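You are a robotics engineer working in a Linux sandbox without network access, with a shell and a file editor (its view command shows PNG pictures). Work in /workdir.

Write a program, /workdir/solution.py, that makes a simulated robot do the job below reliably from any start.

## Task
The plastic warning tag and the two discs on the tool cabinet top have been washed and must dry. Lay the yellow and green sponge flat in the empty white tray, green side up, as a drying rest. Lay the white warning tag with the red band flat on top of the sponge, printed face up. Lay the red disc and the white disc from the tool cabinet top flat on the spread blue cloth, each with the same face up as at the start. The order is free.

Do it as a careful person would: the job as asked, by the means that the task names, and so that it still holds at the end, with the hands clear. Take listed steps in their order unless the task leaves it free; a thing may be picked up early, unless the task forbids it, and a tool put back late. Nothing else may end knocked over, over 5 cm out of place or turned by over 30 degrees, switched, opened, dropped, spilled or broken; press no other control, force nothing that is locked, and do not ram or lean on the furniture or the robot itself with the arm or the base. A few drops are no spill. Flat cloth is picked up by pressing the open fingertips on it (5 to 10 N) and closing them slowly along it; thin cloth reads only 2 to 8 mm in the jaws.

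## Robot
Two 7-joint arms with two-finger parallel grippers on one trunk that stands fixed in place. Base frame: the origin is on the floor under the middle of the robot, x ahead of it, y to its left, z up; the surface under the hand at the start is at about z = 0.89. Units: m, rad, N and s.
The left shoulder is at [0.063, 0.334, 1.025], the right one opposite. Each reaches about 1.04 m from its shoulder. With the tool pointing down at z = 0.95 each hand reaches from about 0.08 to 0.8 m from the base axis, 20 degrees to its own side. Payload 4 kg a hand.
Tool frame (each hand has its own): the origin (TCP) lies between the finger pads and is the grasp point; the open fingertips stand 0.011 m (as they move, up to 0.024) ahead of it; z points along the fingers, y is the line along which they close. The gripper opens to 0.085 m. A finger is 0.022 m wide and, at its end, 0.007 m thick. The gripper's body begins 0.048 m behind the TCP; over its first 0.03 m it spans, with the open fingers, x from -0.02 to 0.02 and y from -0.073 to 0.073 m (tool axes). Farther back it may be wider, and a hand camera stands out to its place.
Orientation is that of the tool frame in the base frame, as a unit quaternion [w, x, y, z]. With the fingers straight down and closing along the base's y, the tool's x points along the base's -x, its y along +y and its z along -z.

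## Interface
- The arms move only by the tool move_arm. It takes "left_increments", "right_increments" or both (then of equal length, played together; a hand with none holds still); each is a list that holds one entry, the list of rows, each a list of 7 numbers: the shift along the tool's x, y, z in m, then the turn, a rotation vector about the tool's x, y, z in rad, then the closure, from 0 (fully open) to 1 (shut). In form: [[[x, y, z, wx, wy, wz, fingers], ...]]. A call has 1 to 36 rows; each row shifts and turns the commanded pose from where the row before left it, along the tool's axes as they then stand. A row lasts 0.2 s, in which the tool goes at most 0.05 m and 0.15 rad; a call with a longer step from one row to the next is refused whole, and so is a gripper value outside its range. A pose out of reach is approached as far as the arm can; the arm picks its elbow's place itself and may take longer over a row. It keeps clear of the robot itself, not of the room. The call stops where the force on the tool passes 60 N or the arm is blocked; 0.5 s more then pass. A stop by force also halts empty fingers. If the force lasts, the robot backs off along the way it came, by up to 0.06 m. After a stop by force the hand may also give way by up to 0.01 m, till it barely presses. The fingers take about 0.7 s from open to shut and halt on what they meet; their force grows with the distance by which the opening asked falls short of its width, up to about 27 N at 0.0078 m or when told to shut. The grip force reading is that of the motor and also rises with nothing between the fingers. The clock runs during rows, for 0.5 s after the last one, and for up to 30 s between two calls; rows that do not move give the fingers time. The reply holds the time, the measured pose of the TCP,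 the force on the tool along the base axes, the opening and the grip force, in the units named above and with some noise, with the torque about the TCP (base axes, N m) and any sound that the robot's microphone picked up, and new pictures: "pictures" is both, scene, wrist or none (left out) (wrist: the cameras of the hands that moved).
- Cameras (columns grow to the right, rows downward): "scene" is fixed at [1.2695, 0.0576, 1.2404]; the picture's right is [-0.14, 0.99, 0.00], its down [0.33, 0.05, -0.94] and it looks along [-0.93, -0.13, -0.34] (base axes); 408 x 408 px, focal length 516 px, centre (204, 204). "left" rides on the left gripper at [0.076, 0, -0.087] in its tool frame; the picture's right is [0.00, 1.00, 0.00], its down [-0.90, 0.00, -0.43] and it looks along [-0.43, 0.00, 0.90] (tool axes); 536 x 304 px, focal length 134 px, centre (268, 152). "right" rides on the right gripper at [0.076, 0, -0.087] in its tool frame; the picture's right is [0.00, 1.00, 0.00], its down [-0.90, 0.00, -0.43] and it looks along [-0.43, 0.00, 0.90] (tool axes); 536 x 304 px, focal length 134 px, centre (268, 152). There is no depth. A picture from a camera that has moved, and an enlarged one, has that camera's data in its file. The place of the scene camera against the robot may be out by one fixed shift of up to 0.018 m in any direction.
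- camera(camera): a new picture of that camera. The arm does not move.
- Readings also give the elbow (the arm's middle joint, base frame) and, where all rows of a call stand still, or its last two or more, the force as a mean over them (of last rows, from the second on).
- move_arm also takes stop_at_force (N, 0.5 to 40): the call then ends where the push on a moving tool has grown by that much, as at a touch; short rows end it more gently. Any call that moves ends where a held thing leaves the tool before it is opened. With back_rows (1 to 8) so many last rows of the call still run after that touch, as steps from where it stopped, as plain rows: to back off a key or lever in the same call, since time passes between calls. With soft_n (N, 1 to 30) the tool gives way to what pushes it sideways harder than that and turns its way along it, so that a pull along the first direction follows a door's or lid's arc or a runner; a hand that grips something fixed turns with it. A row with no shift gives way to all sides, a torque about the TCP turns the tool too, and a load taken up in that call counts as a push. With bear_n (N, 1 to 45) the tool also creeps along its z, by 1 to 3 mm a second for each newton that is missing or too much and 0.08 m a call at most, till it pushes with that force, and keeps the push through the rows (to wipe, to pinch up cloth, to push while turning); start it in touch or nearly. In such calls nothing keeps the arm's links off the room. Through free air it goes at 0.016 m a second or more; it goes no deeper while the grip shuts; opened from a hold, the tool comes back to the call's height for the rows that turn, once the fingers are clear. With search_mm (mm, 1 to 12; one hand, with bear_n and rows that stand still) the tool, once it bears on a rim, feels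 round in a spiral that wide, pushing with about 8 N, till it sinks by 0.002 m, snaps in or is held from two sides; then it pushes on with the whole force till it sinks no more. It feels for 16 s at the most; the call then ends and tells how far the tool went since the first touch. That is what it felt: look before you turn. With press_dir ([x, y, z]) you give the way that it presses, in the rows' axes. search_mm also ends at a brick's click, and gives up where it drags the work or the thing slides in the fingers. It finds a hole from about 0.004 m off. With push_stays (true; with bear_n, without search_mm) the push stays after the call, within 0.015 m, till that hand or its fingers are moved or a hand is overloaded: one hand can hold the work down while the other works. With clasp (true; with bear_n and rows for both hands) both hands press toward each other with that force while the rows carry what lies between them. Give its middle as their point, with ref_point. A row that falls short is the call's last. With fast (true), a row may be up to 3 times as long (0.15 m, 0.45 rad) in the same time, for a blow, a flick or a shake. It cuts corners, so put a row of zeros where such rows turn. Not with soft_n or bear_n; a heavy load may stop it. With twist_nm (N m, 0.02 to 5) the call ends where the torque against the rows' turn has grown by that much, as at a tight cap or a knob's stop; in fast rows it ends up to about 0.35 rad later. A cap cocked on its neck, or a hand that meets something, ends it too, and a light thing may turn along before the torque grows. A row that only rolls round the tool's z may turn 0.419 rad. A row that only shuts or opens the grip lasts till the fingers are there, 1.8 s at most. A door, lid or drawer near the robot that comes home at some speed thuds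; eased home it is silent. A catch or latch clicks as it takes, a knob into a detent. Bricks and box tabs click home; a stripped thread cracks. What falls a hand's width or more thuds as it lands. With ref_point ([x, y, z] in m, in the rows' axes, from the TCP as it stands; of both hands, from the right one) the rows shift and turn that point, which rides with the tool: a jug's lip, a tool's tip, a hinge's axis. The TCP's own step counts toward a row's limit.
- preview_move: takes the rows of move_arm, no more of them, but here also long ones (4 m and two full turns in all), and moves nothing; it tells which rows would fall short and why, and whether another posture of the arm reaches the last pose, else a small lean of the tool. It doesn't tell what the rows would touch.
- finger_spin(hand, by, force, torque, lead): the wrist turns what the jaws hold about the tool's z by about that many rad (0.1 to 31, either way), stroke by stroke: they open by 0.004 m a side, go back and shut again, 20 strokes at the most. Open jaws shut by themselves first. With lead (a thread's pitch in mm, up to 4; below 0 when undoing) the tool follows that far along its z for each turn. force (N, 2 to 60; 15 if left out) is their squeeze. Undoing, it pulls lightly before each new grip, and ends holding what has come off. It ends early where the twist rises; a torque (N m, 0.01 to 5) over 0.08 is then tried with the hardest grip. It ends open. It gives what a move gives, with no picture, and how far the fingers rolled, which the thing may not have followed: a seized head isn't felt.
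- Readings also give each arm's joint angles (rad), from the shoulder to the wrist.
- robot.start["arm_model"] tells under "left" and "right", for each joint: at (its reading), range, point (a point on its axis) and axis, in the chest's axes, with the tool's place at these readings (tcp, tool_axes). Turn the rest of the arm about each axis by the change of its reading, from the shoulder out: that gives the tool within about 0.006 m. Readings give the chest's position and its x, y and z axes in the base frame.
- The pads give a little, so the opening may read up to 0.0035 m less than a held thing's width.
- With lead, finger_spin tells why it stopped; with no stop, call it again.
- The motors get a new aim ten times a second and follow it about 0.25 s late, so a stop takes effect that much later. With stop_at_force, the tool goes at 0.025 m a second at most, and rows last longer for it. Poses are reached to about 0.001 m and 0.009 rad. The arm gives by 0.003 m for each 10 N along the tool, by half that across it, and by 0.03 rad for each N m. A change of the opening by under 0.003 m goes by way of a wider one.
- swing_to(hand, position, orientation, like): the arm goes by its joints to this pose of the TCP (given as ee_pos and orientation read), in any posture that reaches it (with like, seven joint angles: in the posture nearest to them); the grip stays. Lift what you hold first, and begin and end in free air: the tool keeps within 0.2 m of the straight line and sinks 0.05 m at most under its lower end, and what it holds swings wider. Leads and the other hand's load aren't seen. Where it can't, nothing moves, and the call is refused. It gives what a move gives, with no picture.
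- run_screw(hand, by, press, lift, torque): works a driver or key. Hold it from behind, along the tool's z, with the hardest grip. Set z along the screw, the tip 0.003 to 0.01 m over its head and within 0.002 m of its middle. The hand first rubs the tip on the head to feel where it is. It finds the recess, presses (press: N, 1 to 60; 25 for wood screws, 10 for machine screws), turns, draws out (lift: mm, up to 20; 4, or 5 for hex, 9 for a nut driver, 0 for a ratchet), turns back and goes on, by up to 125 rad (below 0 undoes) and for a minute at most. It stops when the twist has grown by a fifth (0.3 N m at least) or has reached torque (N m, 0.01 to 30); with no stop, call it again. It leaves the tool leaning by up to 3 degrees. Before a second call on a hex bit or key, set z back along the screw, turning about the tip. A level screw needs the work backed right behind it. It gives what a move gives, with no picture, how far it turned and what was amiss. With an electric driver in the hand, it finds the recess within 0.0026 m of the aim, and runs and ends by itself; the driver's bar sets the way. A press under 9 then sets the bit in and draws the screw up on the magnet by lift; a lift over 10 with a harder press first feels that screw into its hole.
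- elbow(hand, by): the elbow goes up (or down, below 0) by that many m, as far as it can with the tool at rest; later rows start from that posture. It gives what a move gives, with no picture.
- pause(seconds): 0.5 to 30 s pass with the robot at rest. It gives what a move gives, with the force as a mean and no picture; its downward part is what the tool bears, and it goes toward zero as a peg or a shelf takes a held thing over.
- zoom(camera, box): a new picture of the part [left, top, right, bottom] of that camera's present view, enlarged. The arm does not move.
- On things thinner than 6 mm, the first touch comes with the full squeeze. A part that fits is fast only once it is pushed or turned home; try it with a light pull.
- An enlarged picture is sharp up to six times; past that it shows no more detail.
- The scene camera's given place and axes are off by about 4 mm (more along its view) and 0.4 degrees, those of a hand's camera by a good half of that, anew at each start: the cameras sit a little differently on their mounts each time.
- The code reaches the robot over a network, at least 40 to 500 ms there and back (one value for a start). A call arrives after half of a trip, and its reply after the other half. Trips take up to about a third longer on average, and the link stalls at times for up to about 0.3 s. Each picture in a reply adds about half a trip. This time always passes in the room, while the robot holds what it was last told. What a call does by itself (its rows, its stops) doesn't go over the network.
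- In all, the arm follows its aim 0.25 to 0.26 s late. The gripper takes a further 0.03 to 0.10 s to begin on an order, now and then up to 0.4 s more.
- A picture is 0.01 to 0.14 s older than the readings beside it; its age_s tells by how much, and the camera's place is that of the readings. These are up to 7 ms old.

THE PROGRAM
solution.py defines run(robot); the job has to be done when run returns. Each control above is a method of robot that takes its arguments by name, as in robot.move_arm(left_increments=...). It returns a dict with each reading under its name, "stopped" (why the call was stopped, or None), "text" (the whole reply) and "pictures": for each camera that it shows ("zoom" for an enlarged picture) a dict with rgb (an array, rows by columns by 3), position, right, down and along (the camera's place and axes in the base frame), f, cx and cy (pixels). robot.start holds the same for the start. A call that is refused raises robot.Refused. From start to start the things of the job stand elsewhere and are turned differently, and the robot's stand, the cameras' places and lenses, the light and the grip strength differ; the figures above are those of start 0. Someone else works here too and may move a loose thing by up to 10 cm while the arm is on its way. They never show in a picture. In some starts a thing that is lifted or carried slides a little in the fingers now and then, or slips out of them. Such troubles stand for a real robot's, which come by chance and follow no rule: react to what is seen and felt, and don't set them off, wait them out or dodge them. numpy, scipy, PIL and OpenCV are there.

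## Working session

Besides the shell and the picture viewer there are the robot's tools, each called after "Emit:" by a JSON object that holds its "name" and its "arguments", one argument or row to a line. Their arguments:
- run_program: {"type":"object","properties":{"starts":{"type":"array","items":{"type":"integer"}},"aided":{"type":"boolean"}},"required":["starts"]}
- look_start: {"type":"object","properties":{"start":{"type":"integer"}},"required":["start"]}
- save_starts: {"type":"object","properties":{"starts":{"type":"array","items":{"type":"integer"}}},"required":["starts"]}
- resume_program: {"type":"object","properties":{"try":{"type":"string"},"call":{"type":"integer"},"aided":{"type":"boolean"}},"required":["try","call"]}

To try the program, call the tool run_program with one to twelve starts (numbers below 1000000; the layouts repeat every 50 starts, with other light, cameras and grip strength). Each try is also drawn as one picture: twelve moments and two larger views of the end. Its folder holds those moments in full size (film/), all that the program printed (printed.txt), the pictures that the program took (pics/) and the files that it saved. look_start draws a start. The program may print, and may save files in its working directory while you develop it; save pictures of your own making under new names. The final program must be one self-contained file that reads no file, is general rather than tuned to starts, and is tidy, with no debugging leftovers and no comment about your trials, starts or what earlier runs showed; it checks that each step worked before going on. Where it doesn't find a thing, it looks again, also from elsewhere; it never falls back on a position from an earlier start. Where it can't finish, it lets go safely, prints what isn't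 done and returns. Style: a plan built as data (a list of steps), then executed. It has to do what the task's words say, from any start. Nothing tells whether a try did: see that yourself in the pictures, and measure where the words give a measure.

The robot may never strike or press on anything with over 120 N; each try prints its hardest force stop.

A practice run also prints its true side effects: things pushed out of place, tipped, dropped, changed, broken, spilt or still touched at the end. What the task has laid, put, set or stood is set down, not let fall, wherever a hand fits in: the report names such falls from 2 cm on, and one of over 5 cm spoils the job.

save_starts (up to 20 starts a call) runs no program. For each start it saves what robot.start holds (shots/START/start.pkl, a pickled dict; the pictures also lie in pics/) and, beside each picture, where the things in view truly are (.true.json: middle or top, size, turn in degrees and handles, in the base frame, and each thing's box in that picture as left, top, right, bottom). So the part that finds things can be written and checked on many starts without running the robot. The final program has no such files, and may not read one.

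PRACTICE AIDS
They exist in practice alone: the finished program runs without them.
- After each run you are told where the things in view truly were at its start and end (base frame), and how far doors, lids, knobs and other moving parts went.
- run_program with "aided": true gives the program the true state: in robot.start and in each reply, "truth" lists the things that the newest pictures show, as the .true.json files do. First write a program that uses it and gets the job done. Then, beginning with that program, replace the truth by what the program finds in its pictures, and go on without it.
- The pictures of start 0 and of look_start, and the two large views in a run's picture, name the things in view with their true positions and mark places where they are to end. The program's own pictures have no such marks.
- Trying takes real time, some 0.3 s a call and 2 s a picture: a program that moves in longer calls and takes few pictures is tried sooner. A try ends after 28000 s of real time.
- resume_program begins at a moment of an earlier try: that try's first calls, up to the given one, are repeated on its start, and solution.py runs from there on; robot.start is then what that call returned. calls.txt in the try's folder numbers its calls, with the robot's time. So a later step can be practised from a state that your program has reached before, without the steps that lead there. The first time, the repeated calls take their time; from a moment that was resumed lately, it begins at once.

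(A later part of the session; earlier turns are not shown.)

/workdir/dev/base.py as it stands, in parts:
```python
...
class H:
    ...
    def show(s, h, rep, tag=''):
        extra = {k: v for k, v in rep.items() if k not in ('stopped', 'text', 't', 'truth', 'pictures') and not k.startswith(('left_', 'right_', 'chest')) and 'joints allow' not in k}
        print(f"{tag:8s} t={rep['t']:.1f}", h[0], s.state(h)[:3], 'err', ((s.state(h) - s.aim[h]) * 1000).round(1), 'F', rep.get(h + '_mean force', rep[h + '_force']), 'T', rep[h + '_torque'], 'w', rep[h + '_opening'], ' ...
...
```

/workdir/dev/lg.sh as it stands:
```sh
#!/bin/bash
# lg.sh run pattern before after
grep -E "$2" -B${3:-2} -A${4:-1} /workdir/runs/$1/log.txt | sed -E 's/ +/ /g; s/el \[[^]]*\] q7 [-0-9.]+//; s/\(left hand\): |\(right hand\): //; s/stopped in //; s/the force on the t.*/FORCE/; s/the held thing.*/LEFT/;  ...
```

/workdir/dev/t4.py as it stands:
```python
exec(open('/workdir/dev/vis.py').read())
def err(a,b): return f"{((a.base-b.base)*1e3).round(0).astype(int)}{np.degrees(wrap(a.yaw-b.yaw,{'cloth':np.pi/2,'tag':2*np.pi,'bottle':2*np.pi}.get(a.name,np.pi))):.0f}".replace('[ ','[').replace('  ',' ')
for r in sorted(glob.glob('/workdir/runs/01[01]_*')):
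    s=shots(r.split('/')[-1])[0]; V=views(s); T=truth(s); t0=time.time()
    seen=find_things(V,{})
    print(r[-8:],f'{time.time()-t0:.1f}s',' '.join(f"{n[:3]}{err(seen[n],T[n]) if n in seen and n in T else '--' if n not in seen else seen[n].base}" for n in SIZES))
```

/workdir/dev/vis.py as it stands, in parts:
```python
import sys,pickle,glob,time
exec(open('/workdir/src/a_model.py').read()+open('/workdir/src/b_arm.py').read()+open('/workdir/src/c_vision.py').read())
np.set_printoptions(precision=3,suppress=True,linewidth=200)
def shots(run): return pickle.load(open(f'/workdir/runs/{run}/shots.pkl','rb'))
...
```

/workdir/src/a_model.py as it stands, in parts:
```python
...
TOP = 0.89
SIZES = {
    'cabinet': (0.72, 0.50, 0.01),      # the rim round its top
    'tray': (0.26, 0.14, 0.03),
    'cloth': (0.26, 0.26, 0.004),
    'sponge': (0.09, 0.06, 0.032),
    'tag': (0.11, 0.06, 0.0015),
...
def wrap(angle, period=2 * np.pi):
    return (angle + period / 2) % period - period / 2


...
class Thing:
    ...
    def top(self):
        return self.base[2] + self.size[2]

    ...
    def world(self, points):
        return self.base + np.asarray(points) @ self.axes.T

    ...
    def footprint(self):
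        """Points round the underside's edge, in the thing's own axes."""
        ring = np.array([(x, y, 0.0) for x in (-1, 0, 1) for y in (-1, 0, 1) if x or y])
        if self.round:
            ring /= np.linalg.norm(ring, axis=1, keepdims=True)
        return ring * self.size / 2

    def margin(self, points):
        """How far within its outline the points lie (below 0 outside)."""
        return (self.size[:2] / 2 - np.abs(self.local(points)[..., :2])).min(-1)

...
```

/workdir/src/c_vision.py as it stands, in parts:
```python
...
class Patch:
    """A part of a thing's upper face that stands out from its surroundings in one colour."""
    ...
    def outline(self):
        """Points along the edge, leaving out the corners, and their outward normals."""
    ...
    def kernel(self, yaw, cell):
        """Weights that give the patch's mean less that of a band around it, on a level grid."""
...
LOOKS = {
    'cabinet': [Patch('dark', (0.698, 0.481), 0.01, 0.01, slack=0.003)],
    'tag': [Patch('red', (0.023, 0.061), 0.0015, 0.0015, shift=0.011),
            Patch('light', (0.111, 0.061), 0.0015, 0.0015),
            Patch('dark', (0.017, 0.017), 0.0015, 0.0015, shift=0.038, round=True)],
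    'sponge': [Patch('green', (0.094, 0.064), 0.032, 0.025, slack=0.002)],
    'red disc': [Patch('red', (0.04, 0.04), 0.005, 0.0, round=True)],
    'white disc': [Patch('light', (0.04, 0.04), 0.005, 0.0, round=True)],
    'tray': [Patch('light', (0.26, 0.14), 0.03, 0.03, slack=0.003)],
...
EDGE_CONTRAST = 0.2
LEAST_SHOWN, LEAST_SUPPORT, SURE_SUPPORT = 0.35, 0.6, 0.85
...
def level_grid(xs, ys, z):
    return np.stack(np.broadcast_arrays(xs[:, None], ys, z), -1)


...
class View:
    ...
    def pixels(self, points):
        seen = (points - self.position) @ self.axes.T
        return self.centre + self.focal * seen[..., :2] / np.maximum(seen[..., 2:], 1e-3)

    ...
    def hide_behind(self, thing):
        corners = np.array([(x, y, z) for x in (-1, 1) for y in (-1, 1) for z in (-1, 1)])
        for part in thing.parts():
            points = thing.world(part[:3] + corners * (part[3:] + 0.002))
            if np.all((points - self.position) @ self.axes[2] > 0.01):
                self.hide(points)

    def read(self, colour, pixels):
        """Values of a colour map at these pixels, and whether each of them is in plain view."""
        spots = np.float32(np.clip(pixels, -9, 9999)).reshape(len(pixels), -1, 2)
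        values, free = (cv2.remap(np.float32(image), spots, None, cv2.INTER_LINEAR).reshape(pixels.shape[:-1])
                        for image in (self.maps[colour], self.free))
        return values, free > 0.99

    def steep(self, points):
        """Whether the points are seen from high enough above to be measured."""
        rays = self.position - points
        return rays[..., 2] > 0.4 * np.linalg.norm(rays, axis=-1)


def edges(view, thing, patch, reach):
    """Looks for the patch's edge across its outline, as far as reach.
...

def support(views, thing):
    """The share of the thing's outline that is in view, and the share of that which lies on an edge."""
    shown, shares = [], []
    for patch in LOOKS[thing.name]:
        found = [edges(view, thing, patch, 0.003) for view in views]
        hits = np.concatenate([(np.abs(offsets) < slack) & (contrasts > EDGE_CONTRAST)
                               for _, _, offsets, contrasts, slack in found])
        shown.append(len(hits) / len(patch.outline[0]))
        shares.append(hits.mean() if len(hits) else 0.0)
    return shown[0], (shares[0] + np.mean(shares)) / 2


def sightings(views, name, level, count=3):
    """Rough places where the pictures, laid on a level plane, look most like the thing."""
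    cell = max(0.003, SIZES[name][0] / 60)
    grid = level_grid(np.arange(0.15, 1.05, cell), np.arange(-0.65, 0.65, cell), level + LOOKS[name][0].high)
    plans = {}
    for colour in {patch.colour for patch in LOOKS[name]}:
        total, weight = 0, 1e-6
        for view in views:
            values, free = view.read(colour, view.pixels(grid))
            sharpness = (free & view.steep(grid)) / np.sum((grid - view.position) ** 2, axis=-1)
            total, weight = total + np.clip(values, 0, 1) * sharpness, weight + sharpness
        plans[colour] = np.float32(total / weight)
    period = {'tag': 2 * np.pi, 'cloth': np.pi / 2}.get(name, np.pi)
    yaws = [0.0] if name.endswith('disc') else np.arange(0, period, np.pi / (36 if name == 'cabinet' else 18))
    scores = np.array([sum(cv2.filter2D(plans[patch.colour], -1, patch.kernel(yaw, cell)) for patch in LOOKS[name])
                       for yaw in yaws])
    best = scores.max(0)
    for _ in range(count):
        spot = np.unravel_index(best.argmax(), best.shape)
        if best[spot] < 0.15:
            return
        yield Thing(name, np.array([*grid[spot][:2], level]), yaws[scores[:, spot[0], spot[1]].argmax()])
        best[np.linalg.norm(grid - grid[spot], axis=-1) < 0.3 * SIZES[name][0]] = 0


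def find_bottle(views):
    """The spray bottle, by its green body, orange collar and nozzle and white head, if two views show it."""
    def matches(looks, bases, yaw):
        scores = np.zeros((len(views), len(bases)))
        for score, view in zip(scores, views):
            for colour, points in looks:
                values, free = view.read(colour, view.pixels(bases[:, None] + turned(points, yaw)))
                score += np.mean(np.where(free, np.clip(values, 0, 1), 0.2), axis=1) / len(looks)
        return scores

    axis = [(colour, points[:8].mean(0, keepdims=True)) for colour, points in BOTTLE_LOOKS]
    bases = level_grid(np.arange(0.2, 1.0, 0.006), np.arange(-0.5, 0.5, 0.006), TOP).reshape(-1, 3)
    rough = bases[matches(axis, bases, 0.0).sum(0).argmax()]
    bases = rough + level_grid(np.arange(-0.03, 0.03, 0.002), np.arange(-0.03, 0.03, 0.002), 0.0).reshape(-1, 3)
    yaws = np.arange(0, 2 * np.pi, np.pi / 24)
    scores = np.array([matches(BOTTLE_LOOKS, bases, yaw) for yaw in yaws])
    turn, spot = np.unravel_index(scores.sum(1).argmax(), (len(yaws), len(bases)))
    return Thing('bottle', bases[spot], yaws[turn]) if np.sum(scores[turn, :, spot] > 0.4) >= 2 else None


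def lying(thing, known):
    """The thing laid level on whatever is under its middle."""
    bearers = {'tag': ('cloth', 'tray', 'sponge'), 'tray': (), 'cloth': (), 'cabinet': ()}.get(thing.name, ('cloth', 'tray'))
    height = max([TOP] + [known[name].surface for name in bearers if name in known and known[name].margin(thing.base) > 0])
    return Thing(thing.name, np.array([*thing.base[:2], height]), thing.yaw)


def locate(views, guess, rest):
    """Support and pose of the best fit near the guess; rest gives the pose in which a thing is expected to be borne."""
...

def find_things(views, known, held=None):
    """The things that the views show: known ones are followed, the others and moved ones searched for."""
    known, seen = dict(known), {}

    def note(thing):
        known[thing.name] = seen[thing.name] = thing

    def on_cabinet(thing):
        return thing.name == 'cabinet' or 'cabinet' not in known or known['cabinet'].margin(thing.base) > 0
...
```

View /workdir/pics/o.png

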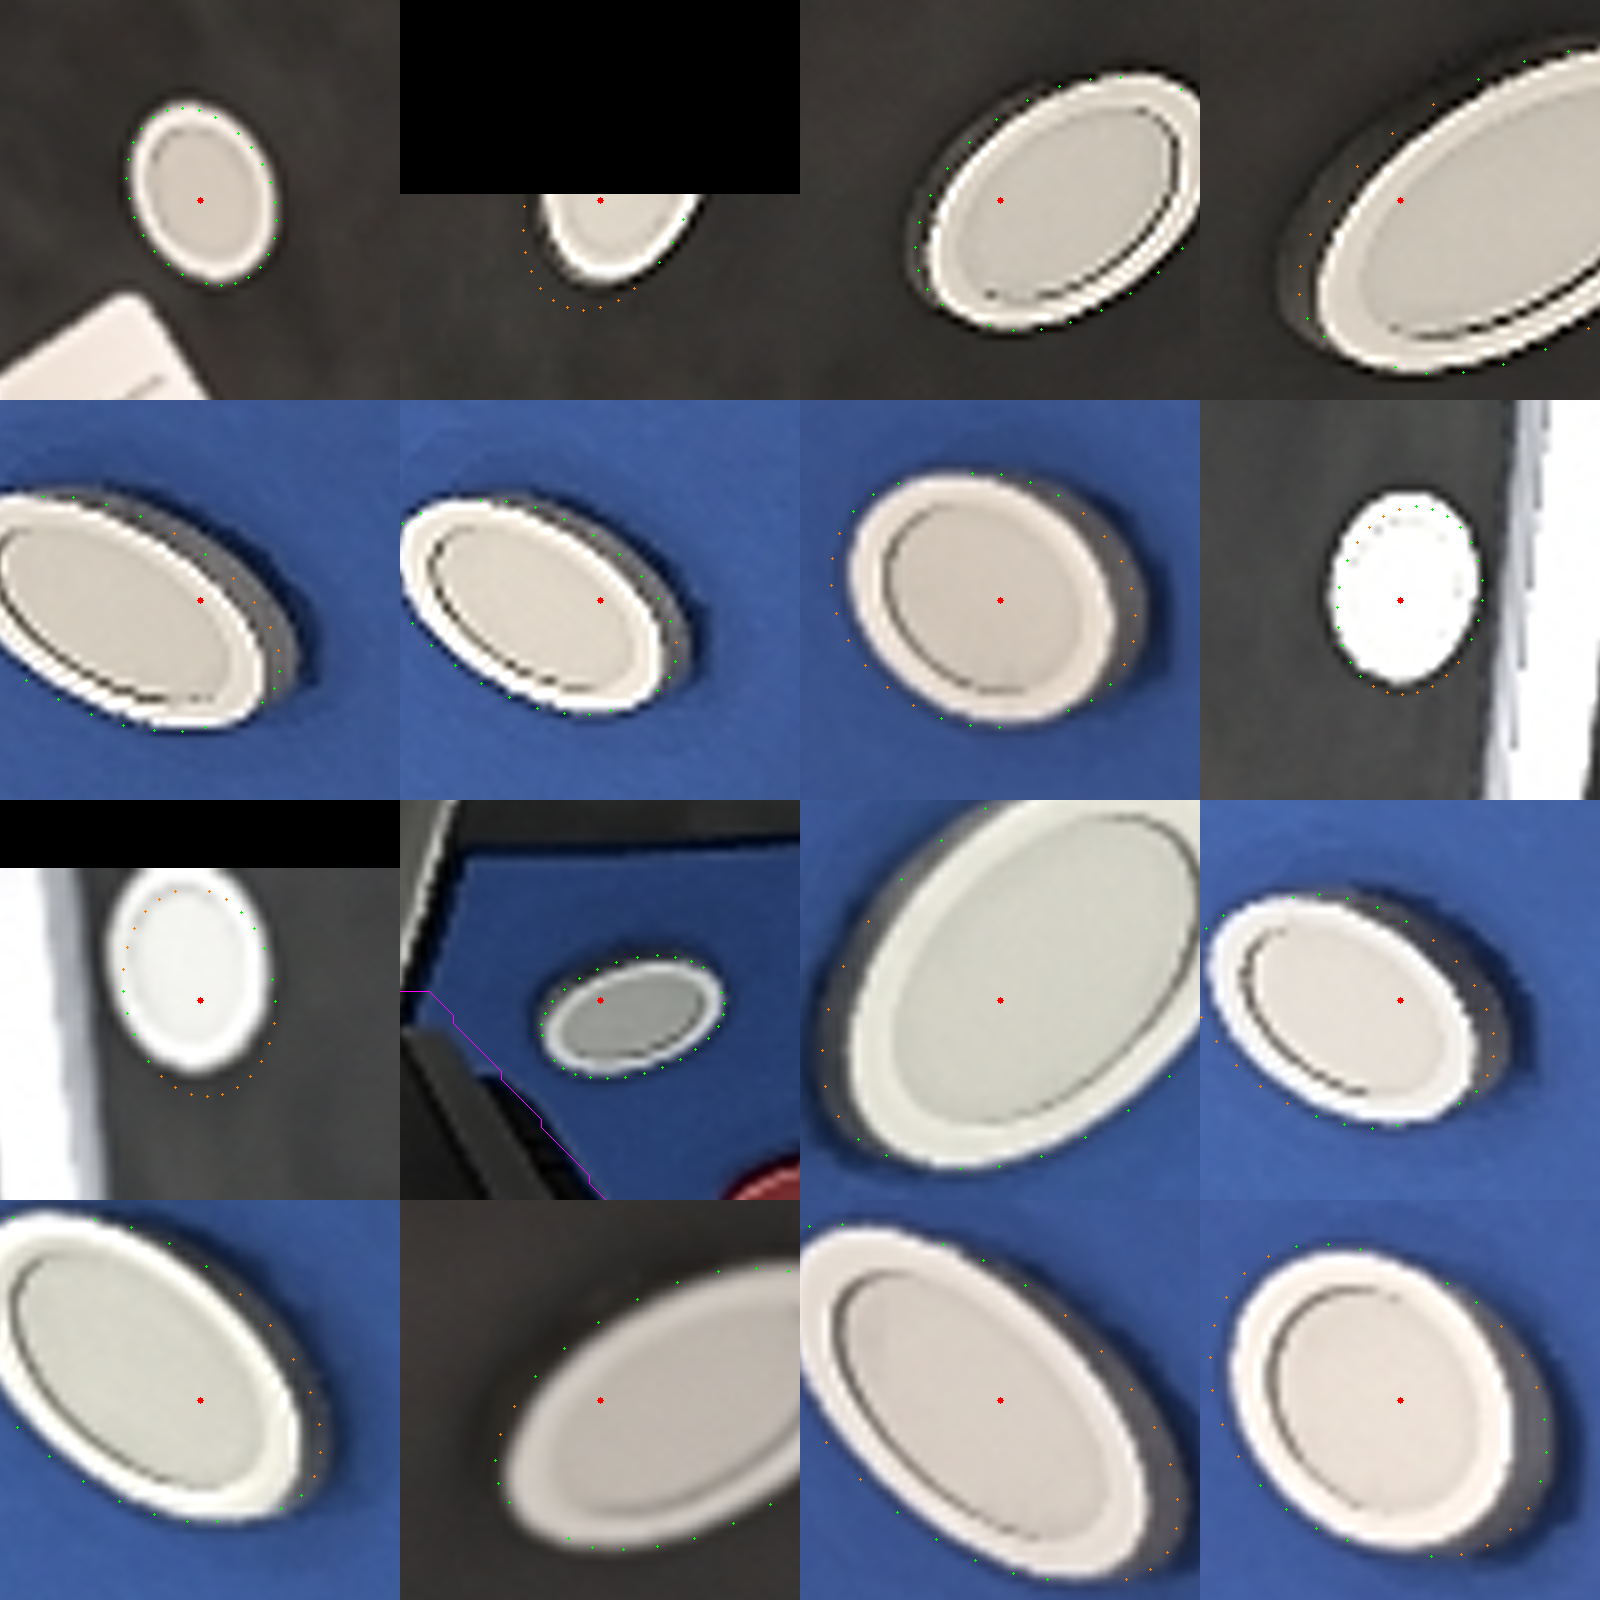

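```bash
cd /workdir && python3 - <<'E'
p='src/c_vision.py'; s=open(p).read()
s=s.replace("""'white disc': [Patch('light', (0.04, 0.04), 0.005, 0.0, round=True)]""","""'white disc': [Patch('light', (0.04, 0.04), 0.005, 0.005, round=True)]""")
s=s.replace("""'red disc': [Patch('red', (0.04, 0.04), 0.005, 0.0, round=True)]""","""'red disc': [Patch('red', (0.04, 0.04), 0.005, 0.001, round=True)]""")
a=s.index("def support("); b=s.index("def find_bottle")
s=s[:a]+'''def support(views, thing):
    """The share of the thing's outline that is in view, and the share of that which lies on an edge.

    The cameras do not quite agree, so each picture may shift by a pixel or two.
    """
    patches, hits = LOOKS[thing.name], []
    for view in views:
        found = [edges(view, thing, patch, 0.003 if len(views) == 1 else 0.008) for patch in patches]
        _, normals, offsets, contrasts, _ = map(np.concatenate, zip(*found))
        normals = normals * (contrasts > EDGE_CONTRAST)[:, None]
        shift = np.clip(np.linalg.solve(normals.T @ normals + np.eye(2), offsets @ normals), -2, 2) * (len(views) > 1)
        hits.append([(np.abs(offsets - normals @ shift) < slack) & (contrasts > EDGE_CONTRAST)
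                     for _, normals, offsets, contrasts, slack in found])
    hits = [np.concatenate(each) for each in zip(*hits)]
    shares = [each.mean() if len(each) else 0.0 for each in hits]
    return len(hits[0]) / len(patches[0].outline[0]), (shares[0] + np.mean(shares)) / 2


def sightings(views, name, level, cabinet):
    """Rough places where the pictures, laid on a level plane, look most like the thing."""
    cell = 0.004 if SIZES[name][0] < 0.2 else 0.007
    corners = np.array([[0.2, -0.5], [1.0, 0.5]]) if name == 'cabinet' or not cabinet else cabinet.world(cabinet.footprint())
    low, high = corners.min(0) - 0.03, corners.max(0) + 0.03
    grid = level_grid(np.arange(low[0], high[0], cell), np.arange(low[1], high[1], cell), level + LOOKS[name][0].high)
    plans = {}
    for colour in {patch.colour for patch in LOOKS[name]}:
        total, weight = 0, 1e-6
        for view in views:
            values, free = view.read(colour, view.pixels(grid))
            sharpness = (free & view.steep(grid)) / np.sum((grid - view.position) ** 2, axis=-1)
            total, weight = total + np.clip(values, 0, 1) * sharpness, weight + sharpness
        plans[colour] = np.float32(total / weight)
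    period = {'tag': 2 * np.pi, 'cloth': np.pi / 2}.get(name, np.pi)
    yaws = [0.0] if name.endswith('disc') else np.arange(0, period, np.pi / (60 if name == 'cabinet' else 18))
    scores = np.array([sum(cv2.filter2D(plans[patch.colour], -1, patch.kernel(yaw, cell), borderType=cv2.BORDER_CONSTANT)
                           for patch in LOOKS[name]) for yaw in yaws])
    best = scores.max(0)
    for _ in range(4):
        spot = np.unravel_index(best.argmax(), best.shape)
        if best[spot] < 0.1:
            return
        yield Thing(name, np.array([*grid[spot][:2], level]), yaws[scores[:, spot[0], spot[1]].argmax()])
        best[np.linalg.norm(grid - grid[spot], axis=-1) < 0.03] = 0


'''+s[b:]
a=s.index("def find_things")
s=s[:a]+'''def search(views, name, known):
    """The thing as the views show it, or None. It is looked for where it last was, then all over the top."""
    def guesses():
        if name in known:
            yield known[name]
        for rise in {'tag': (0.0, 0.035, 0.018), 'sponge': (0.0, 0.018)}.get(name, (0.0,)):
            yield from sightings(views, name, TOP + rise, known.get('cabinet'))

    best, most = None, LEAST_SUPPORT
    for guess in guesses():
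        share, thing = locate(views, guess, lambda thing: lying(thing, known))
        if share > most and (name == 'cabinet' or 'cabinet' not in known or known['cabinet'].margin(thing.base) > 0):
            best, most = thing, share + 0.05
        if most > SURE_SUPPORT:
            break
    return best


def find_things(views, known, held=None):
    """The things that the views show. One view only follows known things; several show the whole top."""
    seen = {}
    for name in ('bottle', *sorted(LOOKS, key=lambda name: not held or name != held.name)):
        if name == 'bottle':
            thing = find_bottle(views) if len(views) > 1 else None
        elif held and name == held.name:
            share, thing = locate(views, held, lambda thing: replace(held, base=np.r_[thing.base[:2], held.base[2]], yaw=thing.yaw))
            thing = thing if share > LEAST_SUPPORT else held
        elif len(views) > 1 or name in known and name != 'cabinet' and support(views, known[name])[0] > LEAST_SHOWN:
            thing = search(views, name, known | seen)
        else:
            thing = None
        if thing:
            seen[name] = thing
        cover = thing or name == 'bottle' and known.get(name)
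        if cover and cover.name in ('bottle', 'tag', 'sponge'):
            for view in views:
                view.hide_behind(cover)
    return seen
'''
open(p,'w').write(s)
E
python3 dev/t4.py; python3 dev/t2.py | tail -12; python3 --version
```

```text
0_start1 2.5s cab[0 -1 0]0 tra[-1 2 0]0 clo[1 0 0]0 spo[-2 -1 0]-0 tag[-3 -1 0]0 red[0 3 0]0 whi[-1 0 0]0 bot--
_start32 2.4s cab[-1 1 0]-0 tra[1 1 0]0 clo[2 -2 0]-0 spo[1 3 0]1 tag[-1 3 0]1 red[-1 5 0]-0 whi[0 1 0]0 bot--
_start38 2.4s cab[0 1 0]0 tra[1 -1 0]1 clo[0 2 0]-0 spo[-1 -1 0]0 tag[0 -1 0]-0 red[1 1 0]0 whi[1 -2 0]-0 bot--
1_start0 2.3s cab[-2 2 0]0 tra[-1 1 0]0 clo[0 1 0]-0 spo[-2 2 0]-0 tag[-3 1 0]0 red[-2 1 0]-0 whi[-2 1 0]-0 bot--
_start10 2.7s cab[0 0 0]-0 tra[3 -2 0]-0 clo[0 -3 0]-0 spo[3 -1 0]-0 tag[2 -2 0]-1 red[0 -4 0]-0 whi[-1 -4 0]-0 bot--
_start14 2.4s cab[-3 -6 0]-0 tra[-2 -5 0]-1 clo[-2 -6 0]-0 spo[1 -5 0]-1 tag[0 -6 0]0 red[-1 -5 0]-0 whi[-2 -5 0]-0 bot--
_start16 2.4s cab[1 1 0]0 tra[0 1 0]-2 clo[1 1 0]0 spo[1 1 0]-0 tag[1 3 0]0 red[0 3 0]-0 whi[1 3 0]-0 bot--
_start29 2.6s cab[0 0 0]-0 tra[0 0 0]-0 clo[0 -4 0]-0 spo[1 2 0]0 tag[0 1 0]0 red[-1 -2 0]-0 whi[-1 -1 0]-0 bot--
_start32 2.3s cab[-1 1 0]-0 tra[1 2 0]0 clo[1 -2 0]-0 spo[1 3 0]1 tag[-1 3 0]1 red[-1 5 0]-0 whi[0 0 0]0 bot--
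_start39 2.2s cab[0 -1 0]-0 tra[0 -1 0]0 clo[1 0 0]-0 spo[-1 -3 0]0 tag[-1 -4 0]0 red[0 -3 0]0 whi[-1 -4 0]-0 bot--
1_start8 2.0s cab[3 2 0]-0 tra[2 2 0]-0 clo[2 0 0]-0 spo[2 4 -1]-0 tag[4 3 0]-1 red[3 2 0]-0 whi[2 2 0]-0 bot--
('cabinet', np.False_) 47 rms [1.7 2.4 0.2] max [4.7 8.6 0.5] support [0.9  0.92 0.96]
('cloth', np.False_) 47 rms [1.4 2.3 0.2] max [2.3 5.7 0.4] support [1. 1. 1.]
('red disc', np.False_) 64 rms [2.2 2.5 0. ] max [7.6 5.5 0. ] support [0.9 1.  1. ]
('red disc', np.True_) 43 rms [1.5 2.  0. ] max [3.  4.3 0.1] support [0.93 1.   1.  ]
('sponge', np.False_) 34 rms [1.8 2.9 0.5] max [3.3 5.4 1.3] support [1. 1. 1.]
('sponge', np.True_) 49 rms [2.  2.1 0.3] max [6.5 4.6 0.7] support [0.85 1.   1.  ]
('tag', np.False_) 51 rms [2.4 3.1 0.8] max [6.3 7.3 3.4] support [0.74 0.89 0.98]
('tag', np.True_) 80 rms [1.5 2.6 0.3] max [3.9 6.1 1. ] support [0.8  0.93 0.98]
('tray', np.False_) 54 rms [1.8 2.2 0.4] max [5.3 5.  1.6] support [0.84 0.85 1.  ]
('tray', np.True_) 39 rms [1.6 3.3 0.3] max [5.  7.8 1.1] support [0.8  0.81 1.  ]
('white disc', np.False_) 72 rms [2.6 2.5 0. ] max [7.9 7.3 0.1] support [0.96 0.98 1.  ]
('white disc', np.True_) 61 rms [2.  1.9 0. ] max [6.1 4.3 0.1] support [1. 1. 1.]
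Python 3.13.15
```

```bash
cd /workdir && cat > dev/moves.py <<'E'
import sys
exec(open('/workdir/dev/vis.py').read())
for r in sorted(glob.glob('/workdir/runs/'+sys.argv[1]+'_*')):
    try: S=shots(r.split('/')[-1])
    except Exception: continue
    out=[]; touched=set()
    for k in range(1,len(S)):
        a,b=S[k-1]['truth'],S[k]['truth']
        for n in a:
            d=np.linalg.norm(np.array(a[n][0])-b[n][0])
            held=any(h[0]==n for s in S[k-1:k+1] for h in s['held'])
            near=min(np.linalg.norm(h[1][:3]-a[n][0]) for h in S[k-1]['hands'])
            if d>.012 and not held and near>.06: out.append(f"#{k}(call {S[k-1]['n']}-{S[k]['n']}) {n} {np.array(a[n][0])[:2]}->{np.array(b[n][0])[:2]} {d*100:.1f}cm {np.degrees(wrap(b[n][1]-a[n][1],np.pi)):.0f}deg")
    print(r.split('/')[-1],'; '.join(out))
E
python3 dev/moves.py '01[01]'; for r in runs/01[01]_*; do echo $r; grep -c "left the tool\|held thing" $r/log.txt; done; dev/lg.sh 011_start0 "held thing" 3 1; dev/lg.sh 011_start14 "held thing" 3 1; dev/lg.sh 011_start8 "held thing" 3 1
```

```text
010_start1 #2(call 9-11) red disc [ 0.588 -0.034]->[ 0.51  -0.075] 8.8cm 0deg
010_start32 #2(call 9-11) red disc [ 0.595 -0.061]->[ 0.677 -0.015] 9.4cm 0deg
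010_start38 
011_start0 #19(call 83-89) tag [0.784 0.096]->[0.697 0.047] 10.0cm -8deg
011_start10 #17(call 76-78) tag [0.693 0.052]->[0.627 0.039] 6.7cm -2deg
011_start14 #18(call 79-85) tag [0.572 0.042]->[0.594 0.075] 4.0cm 1deg; #23(call 105-111) tag [0.565 0.047]->[0.604 0.106] 7.1cm 1deg
011_start16 #6(call 26-28) white disc [ 0.714 -0.055]->[ 0.663 -0.063] 5.2cm 0deg
011_start29 #10(call 44-50) sponge [0.781 0.204]->[0.741 0.213] 4.1cm 2deg
011_start32 #2(call 9-11) red disc [ 0.595 -0.061]->[ 0.554 -0.022] 5.7cm 0deg
011_start39 
011_start8 
runs/010_start1
0
runs/010_start32
0
runs/010_start38
0
runs/011_start0
2
runs/011_start10
1
runs/011_start14
2
runs/011_start16
0
runs/011_start29
0
runs/011_start32
0
runs/011_start39
0
runs/011_start8
2
 34 t= 69.8 pick<<module> r n= 3 [0.686 0.061 0.915 3.665 -0.243] e [2 1 2 0 2] roll 1 F [0.6 0. 3.5] w 0.0397 g 23.9  
 35 t= 71.3 pick r n= 3 [0.686 0.061 0.915 3.665 -0.243] e [2 1 2 0 2] roll 1 F [0.8 -0.6 2.9] w 0.0397 g 24.3  
 36 t= 73.0 pick r n= 4 [0.686 0.061 0.926 3.665 -0.241] e [1 1 0 0 3] roll -2 F [0.4 0.1 0.8] w 0.0397 g 23.9  
 37 t= 76.1 travel<carry r n=12 [0.68 -0.097 0.928 3.638 -0.244] e [3 40 0 2 1] roll 2 F [0.2 -1. 0.5] w 0.0301 g 0.0  row 11 LEFT
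 38 t= 77.6 recover r n= 3 [0.68 -0.094 0.928 3.642 -0.24 ] e [-1 2 0 4 3] roll -1 F [-0.1 0. -0.2] w 0.05 g 0.0  
--
 97 t=196.2 pick<<module> l n= 3 [0.697 0.046 0.912 1.517 -0.297] e [0 0 2 -2 0] roll -1 F [-1.3 -0.9 3.8] w 0.0596 g 14.7  
 98 t=197.7 pick l n= 3 [0.697 0.046 0.912 1.517 -0.298] e [0 1 2 -2 -1] roll -2 F [-1.5 -0.8 3.2] w 0.0596 g 15.4  
 99 t=199.4 pick l n= 4 [0.697 0.047 0.924 1.517 -0.297] e [0 1 0 -2 0] roll -1 F [-0.4 -0.4 0.3] w 0.0596 g 15.0  
100 t=203.5 travel<carry l n=17 [0.504 -0.015 0.957 1.585 -0.298] e [43 14 -1 27 -1] roll -6 F [0. -1.1 -0.1] w 0.0525 g 0.1  row 15 LEFT
101 t=205.1 recover l n= 3 [0.506 -0.015 0.957 1.59 -0.295] e [2 0 0 5 3] roll -3 F [0.2 -0.1 0.3] w 0.0735 g 0.1  
 67 t=120.5 pick<<module> l n= 3 [0.734 0.195 0.912 4.972 0.296] e [0 0 2 -2 0] roll -0 F [0.4 -0.9 3.8] w 0.0593 g 11.5  
 68 t=121.8 pick l n= 3 [0.734 0.195 0.912 4.972 0.296] e [0 0 2 -2 0] roll -0 F [-0.1 -0.4 3.6] w 0.0593 g 11.4  
 69 t=123.3 pick l n= 4 [0.735 0.197 0.923 4.972 0.295] e [0 1 0 -2 -2] roll 2 F [0.5 0.4 -0.4] w 0.0593 g 11.0  
 70 t=127.3 travel<carry l n=23 [0.565 0.04 0.949 4.766 0.294] e [105 72 -8 55 -3] roll 2 F [-0.4 -0.4 -0.1] w 0.0528 g 0.0  row 16 LEFT
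 71 t=128.7 recover l n= 3 [0.566 0.042 0.95 4.766 0.291] e [1 2 0 0 -3] roll 5 F [0. -0.2 -0.1] w 0.0739 g 0.1  
--
 93 t=170.8 pick<<module> l n= 3 [0.594 0.076 0.912 1.639 0.295] e [0 -1 2 -1 -1] roll -2 F [-1.5 0.9 3.7] w 0.0596 g 12.2  
 94 t=172.1 pick l n= 3 [0.594 0.076 0.912 1.639 0.295] e [0 -1 2 -1 -1] roll -2 F [-0.6 0.8 4.1] w 0.0596 g 11.9  
 95 t=173.6 pick l n= 4 [0.594 0.077 0.923 1.642 0.295] e [0 0 0 1 -1] roll -2 F [0.2 0.1 0.4] w 0.0596 g 11.6  
 96 t=175.8 travel<carry l n=13 [0.556 0.036 0.953 1.573 0.294] e [96 65 -5 3 -3] roll 4 F [-0.2 -0.6 0.4] w 0.0551 g 0.0  row 7 LEFT
 97 t=177.2 recover l n= 3 [0.557 0.037 0.954 1.575 0.295] e [1 1 1 2 1] roll -1 F [-0.3 0.2 -0.1] w 0.0741 g 0.1  
 14 t= 28.7 pick r n= 2 [0.601 0.045 0.91 4.711 0. ] e [1 0 1 -1 0] roll -3 F [0.2 -0.2 2.7] w 0.0564 g 0.1  
 15 t= 30.6 pick<<module> r n= 3 [0.601 0.045 0.912 4.711 -0.001] e [1 0 1 -1 -1] roll -1 F [-0.8 0.1 3.6] w 0.0397 g 19.9  
 16 t= 32.0 pick r n= 3 [0.601 0.045 0.912 4.711 -0.001] e [1 0 1 -1 -1] roll -1 F [-0.2 -0.6 3.5] w 0.0397 g 19.6  
 17 t= 34.1 pick r n= 4 [0.6 0.044 0.925 4.711 -0.001] e [0 -1 0 -1 -1] roll -1 F [-1.7 -0.2 0.6] w 0.0303 g 0.0  row 4 LEFT
 18 t= 35.5 recover r n= 3 [0.6 0.045 0.925 4.711 -0.001] e [0 0 0 0 0] roll -1 F [0.2 -0. -0.1] w 0.0501 g 0.0  
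--
107 t=204.1 pick l n= 7 [0.518 0.284 0.919 1.448 0.003] e [0 0 -1 -1 3] roll 0 F [-0.1 -0.4 -0.2] w 0.0784 g 0.1  
108 t=206.6 pick l n= 3 [0.518 0.284 0.922 1.449 0.001] e [0 0 2 1 1] roll 1 F [-0.4 0. 2.9] w 0.0489 g 6.6  
109 t=208.3 pick l n= 4 [0.518 0.284 0.933 1.449 0.003] e [0 0 -1 1 3] roll 3 F [0. 0.8 -1.6] w 0.0489 g 5.4  
110 t=210.7 travel<carry l n=23 [0.539 0.235 0.957 1.368 0.002] e [129 266 -4 -203 2] roll -1 F [0.3 0.4 0. ] w 0.0476 g 0.1  row 6 LEFT
111 t=212.1 recover l n= 3 [0.539 0.235 0.957 1.368 0.002] e [0 0 0 0 0] roll -1 F [0. 0.1 -0.2] w 0.0675 g 0.1  
```

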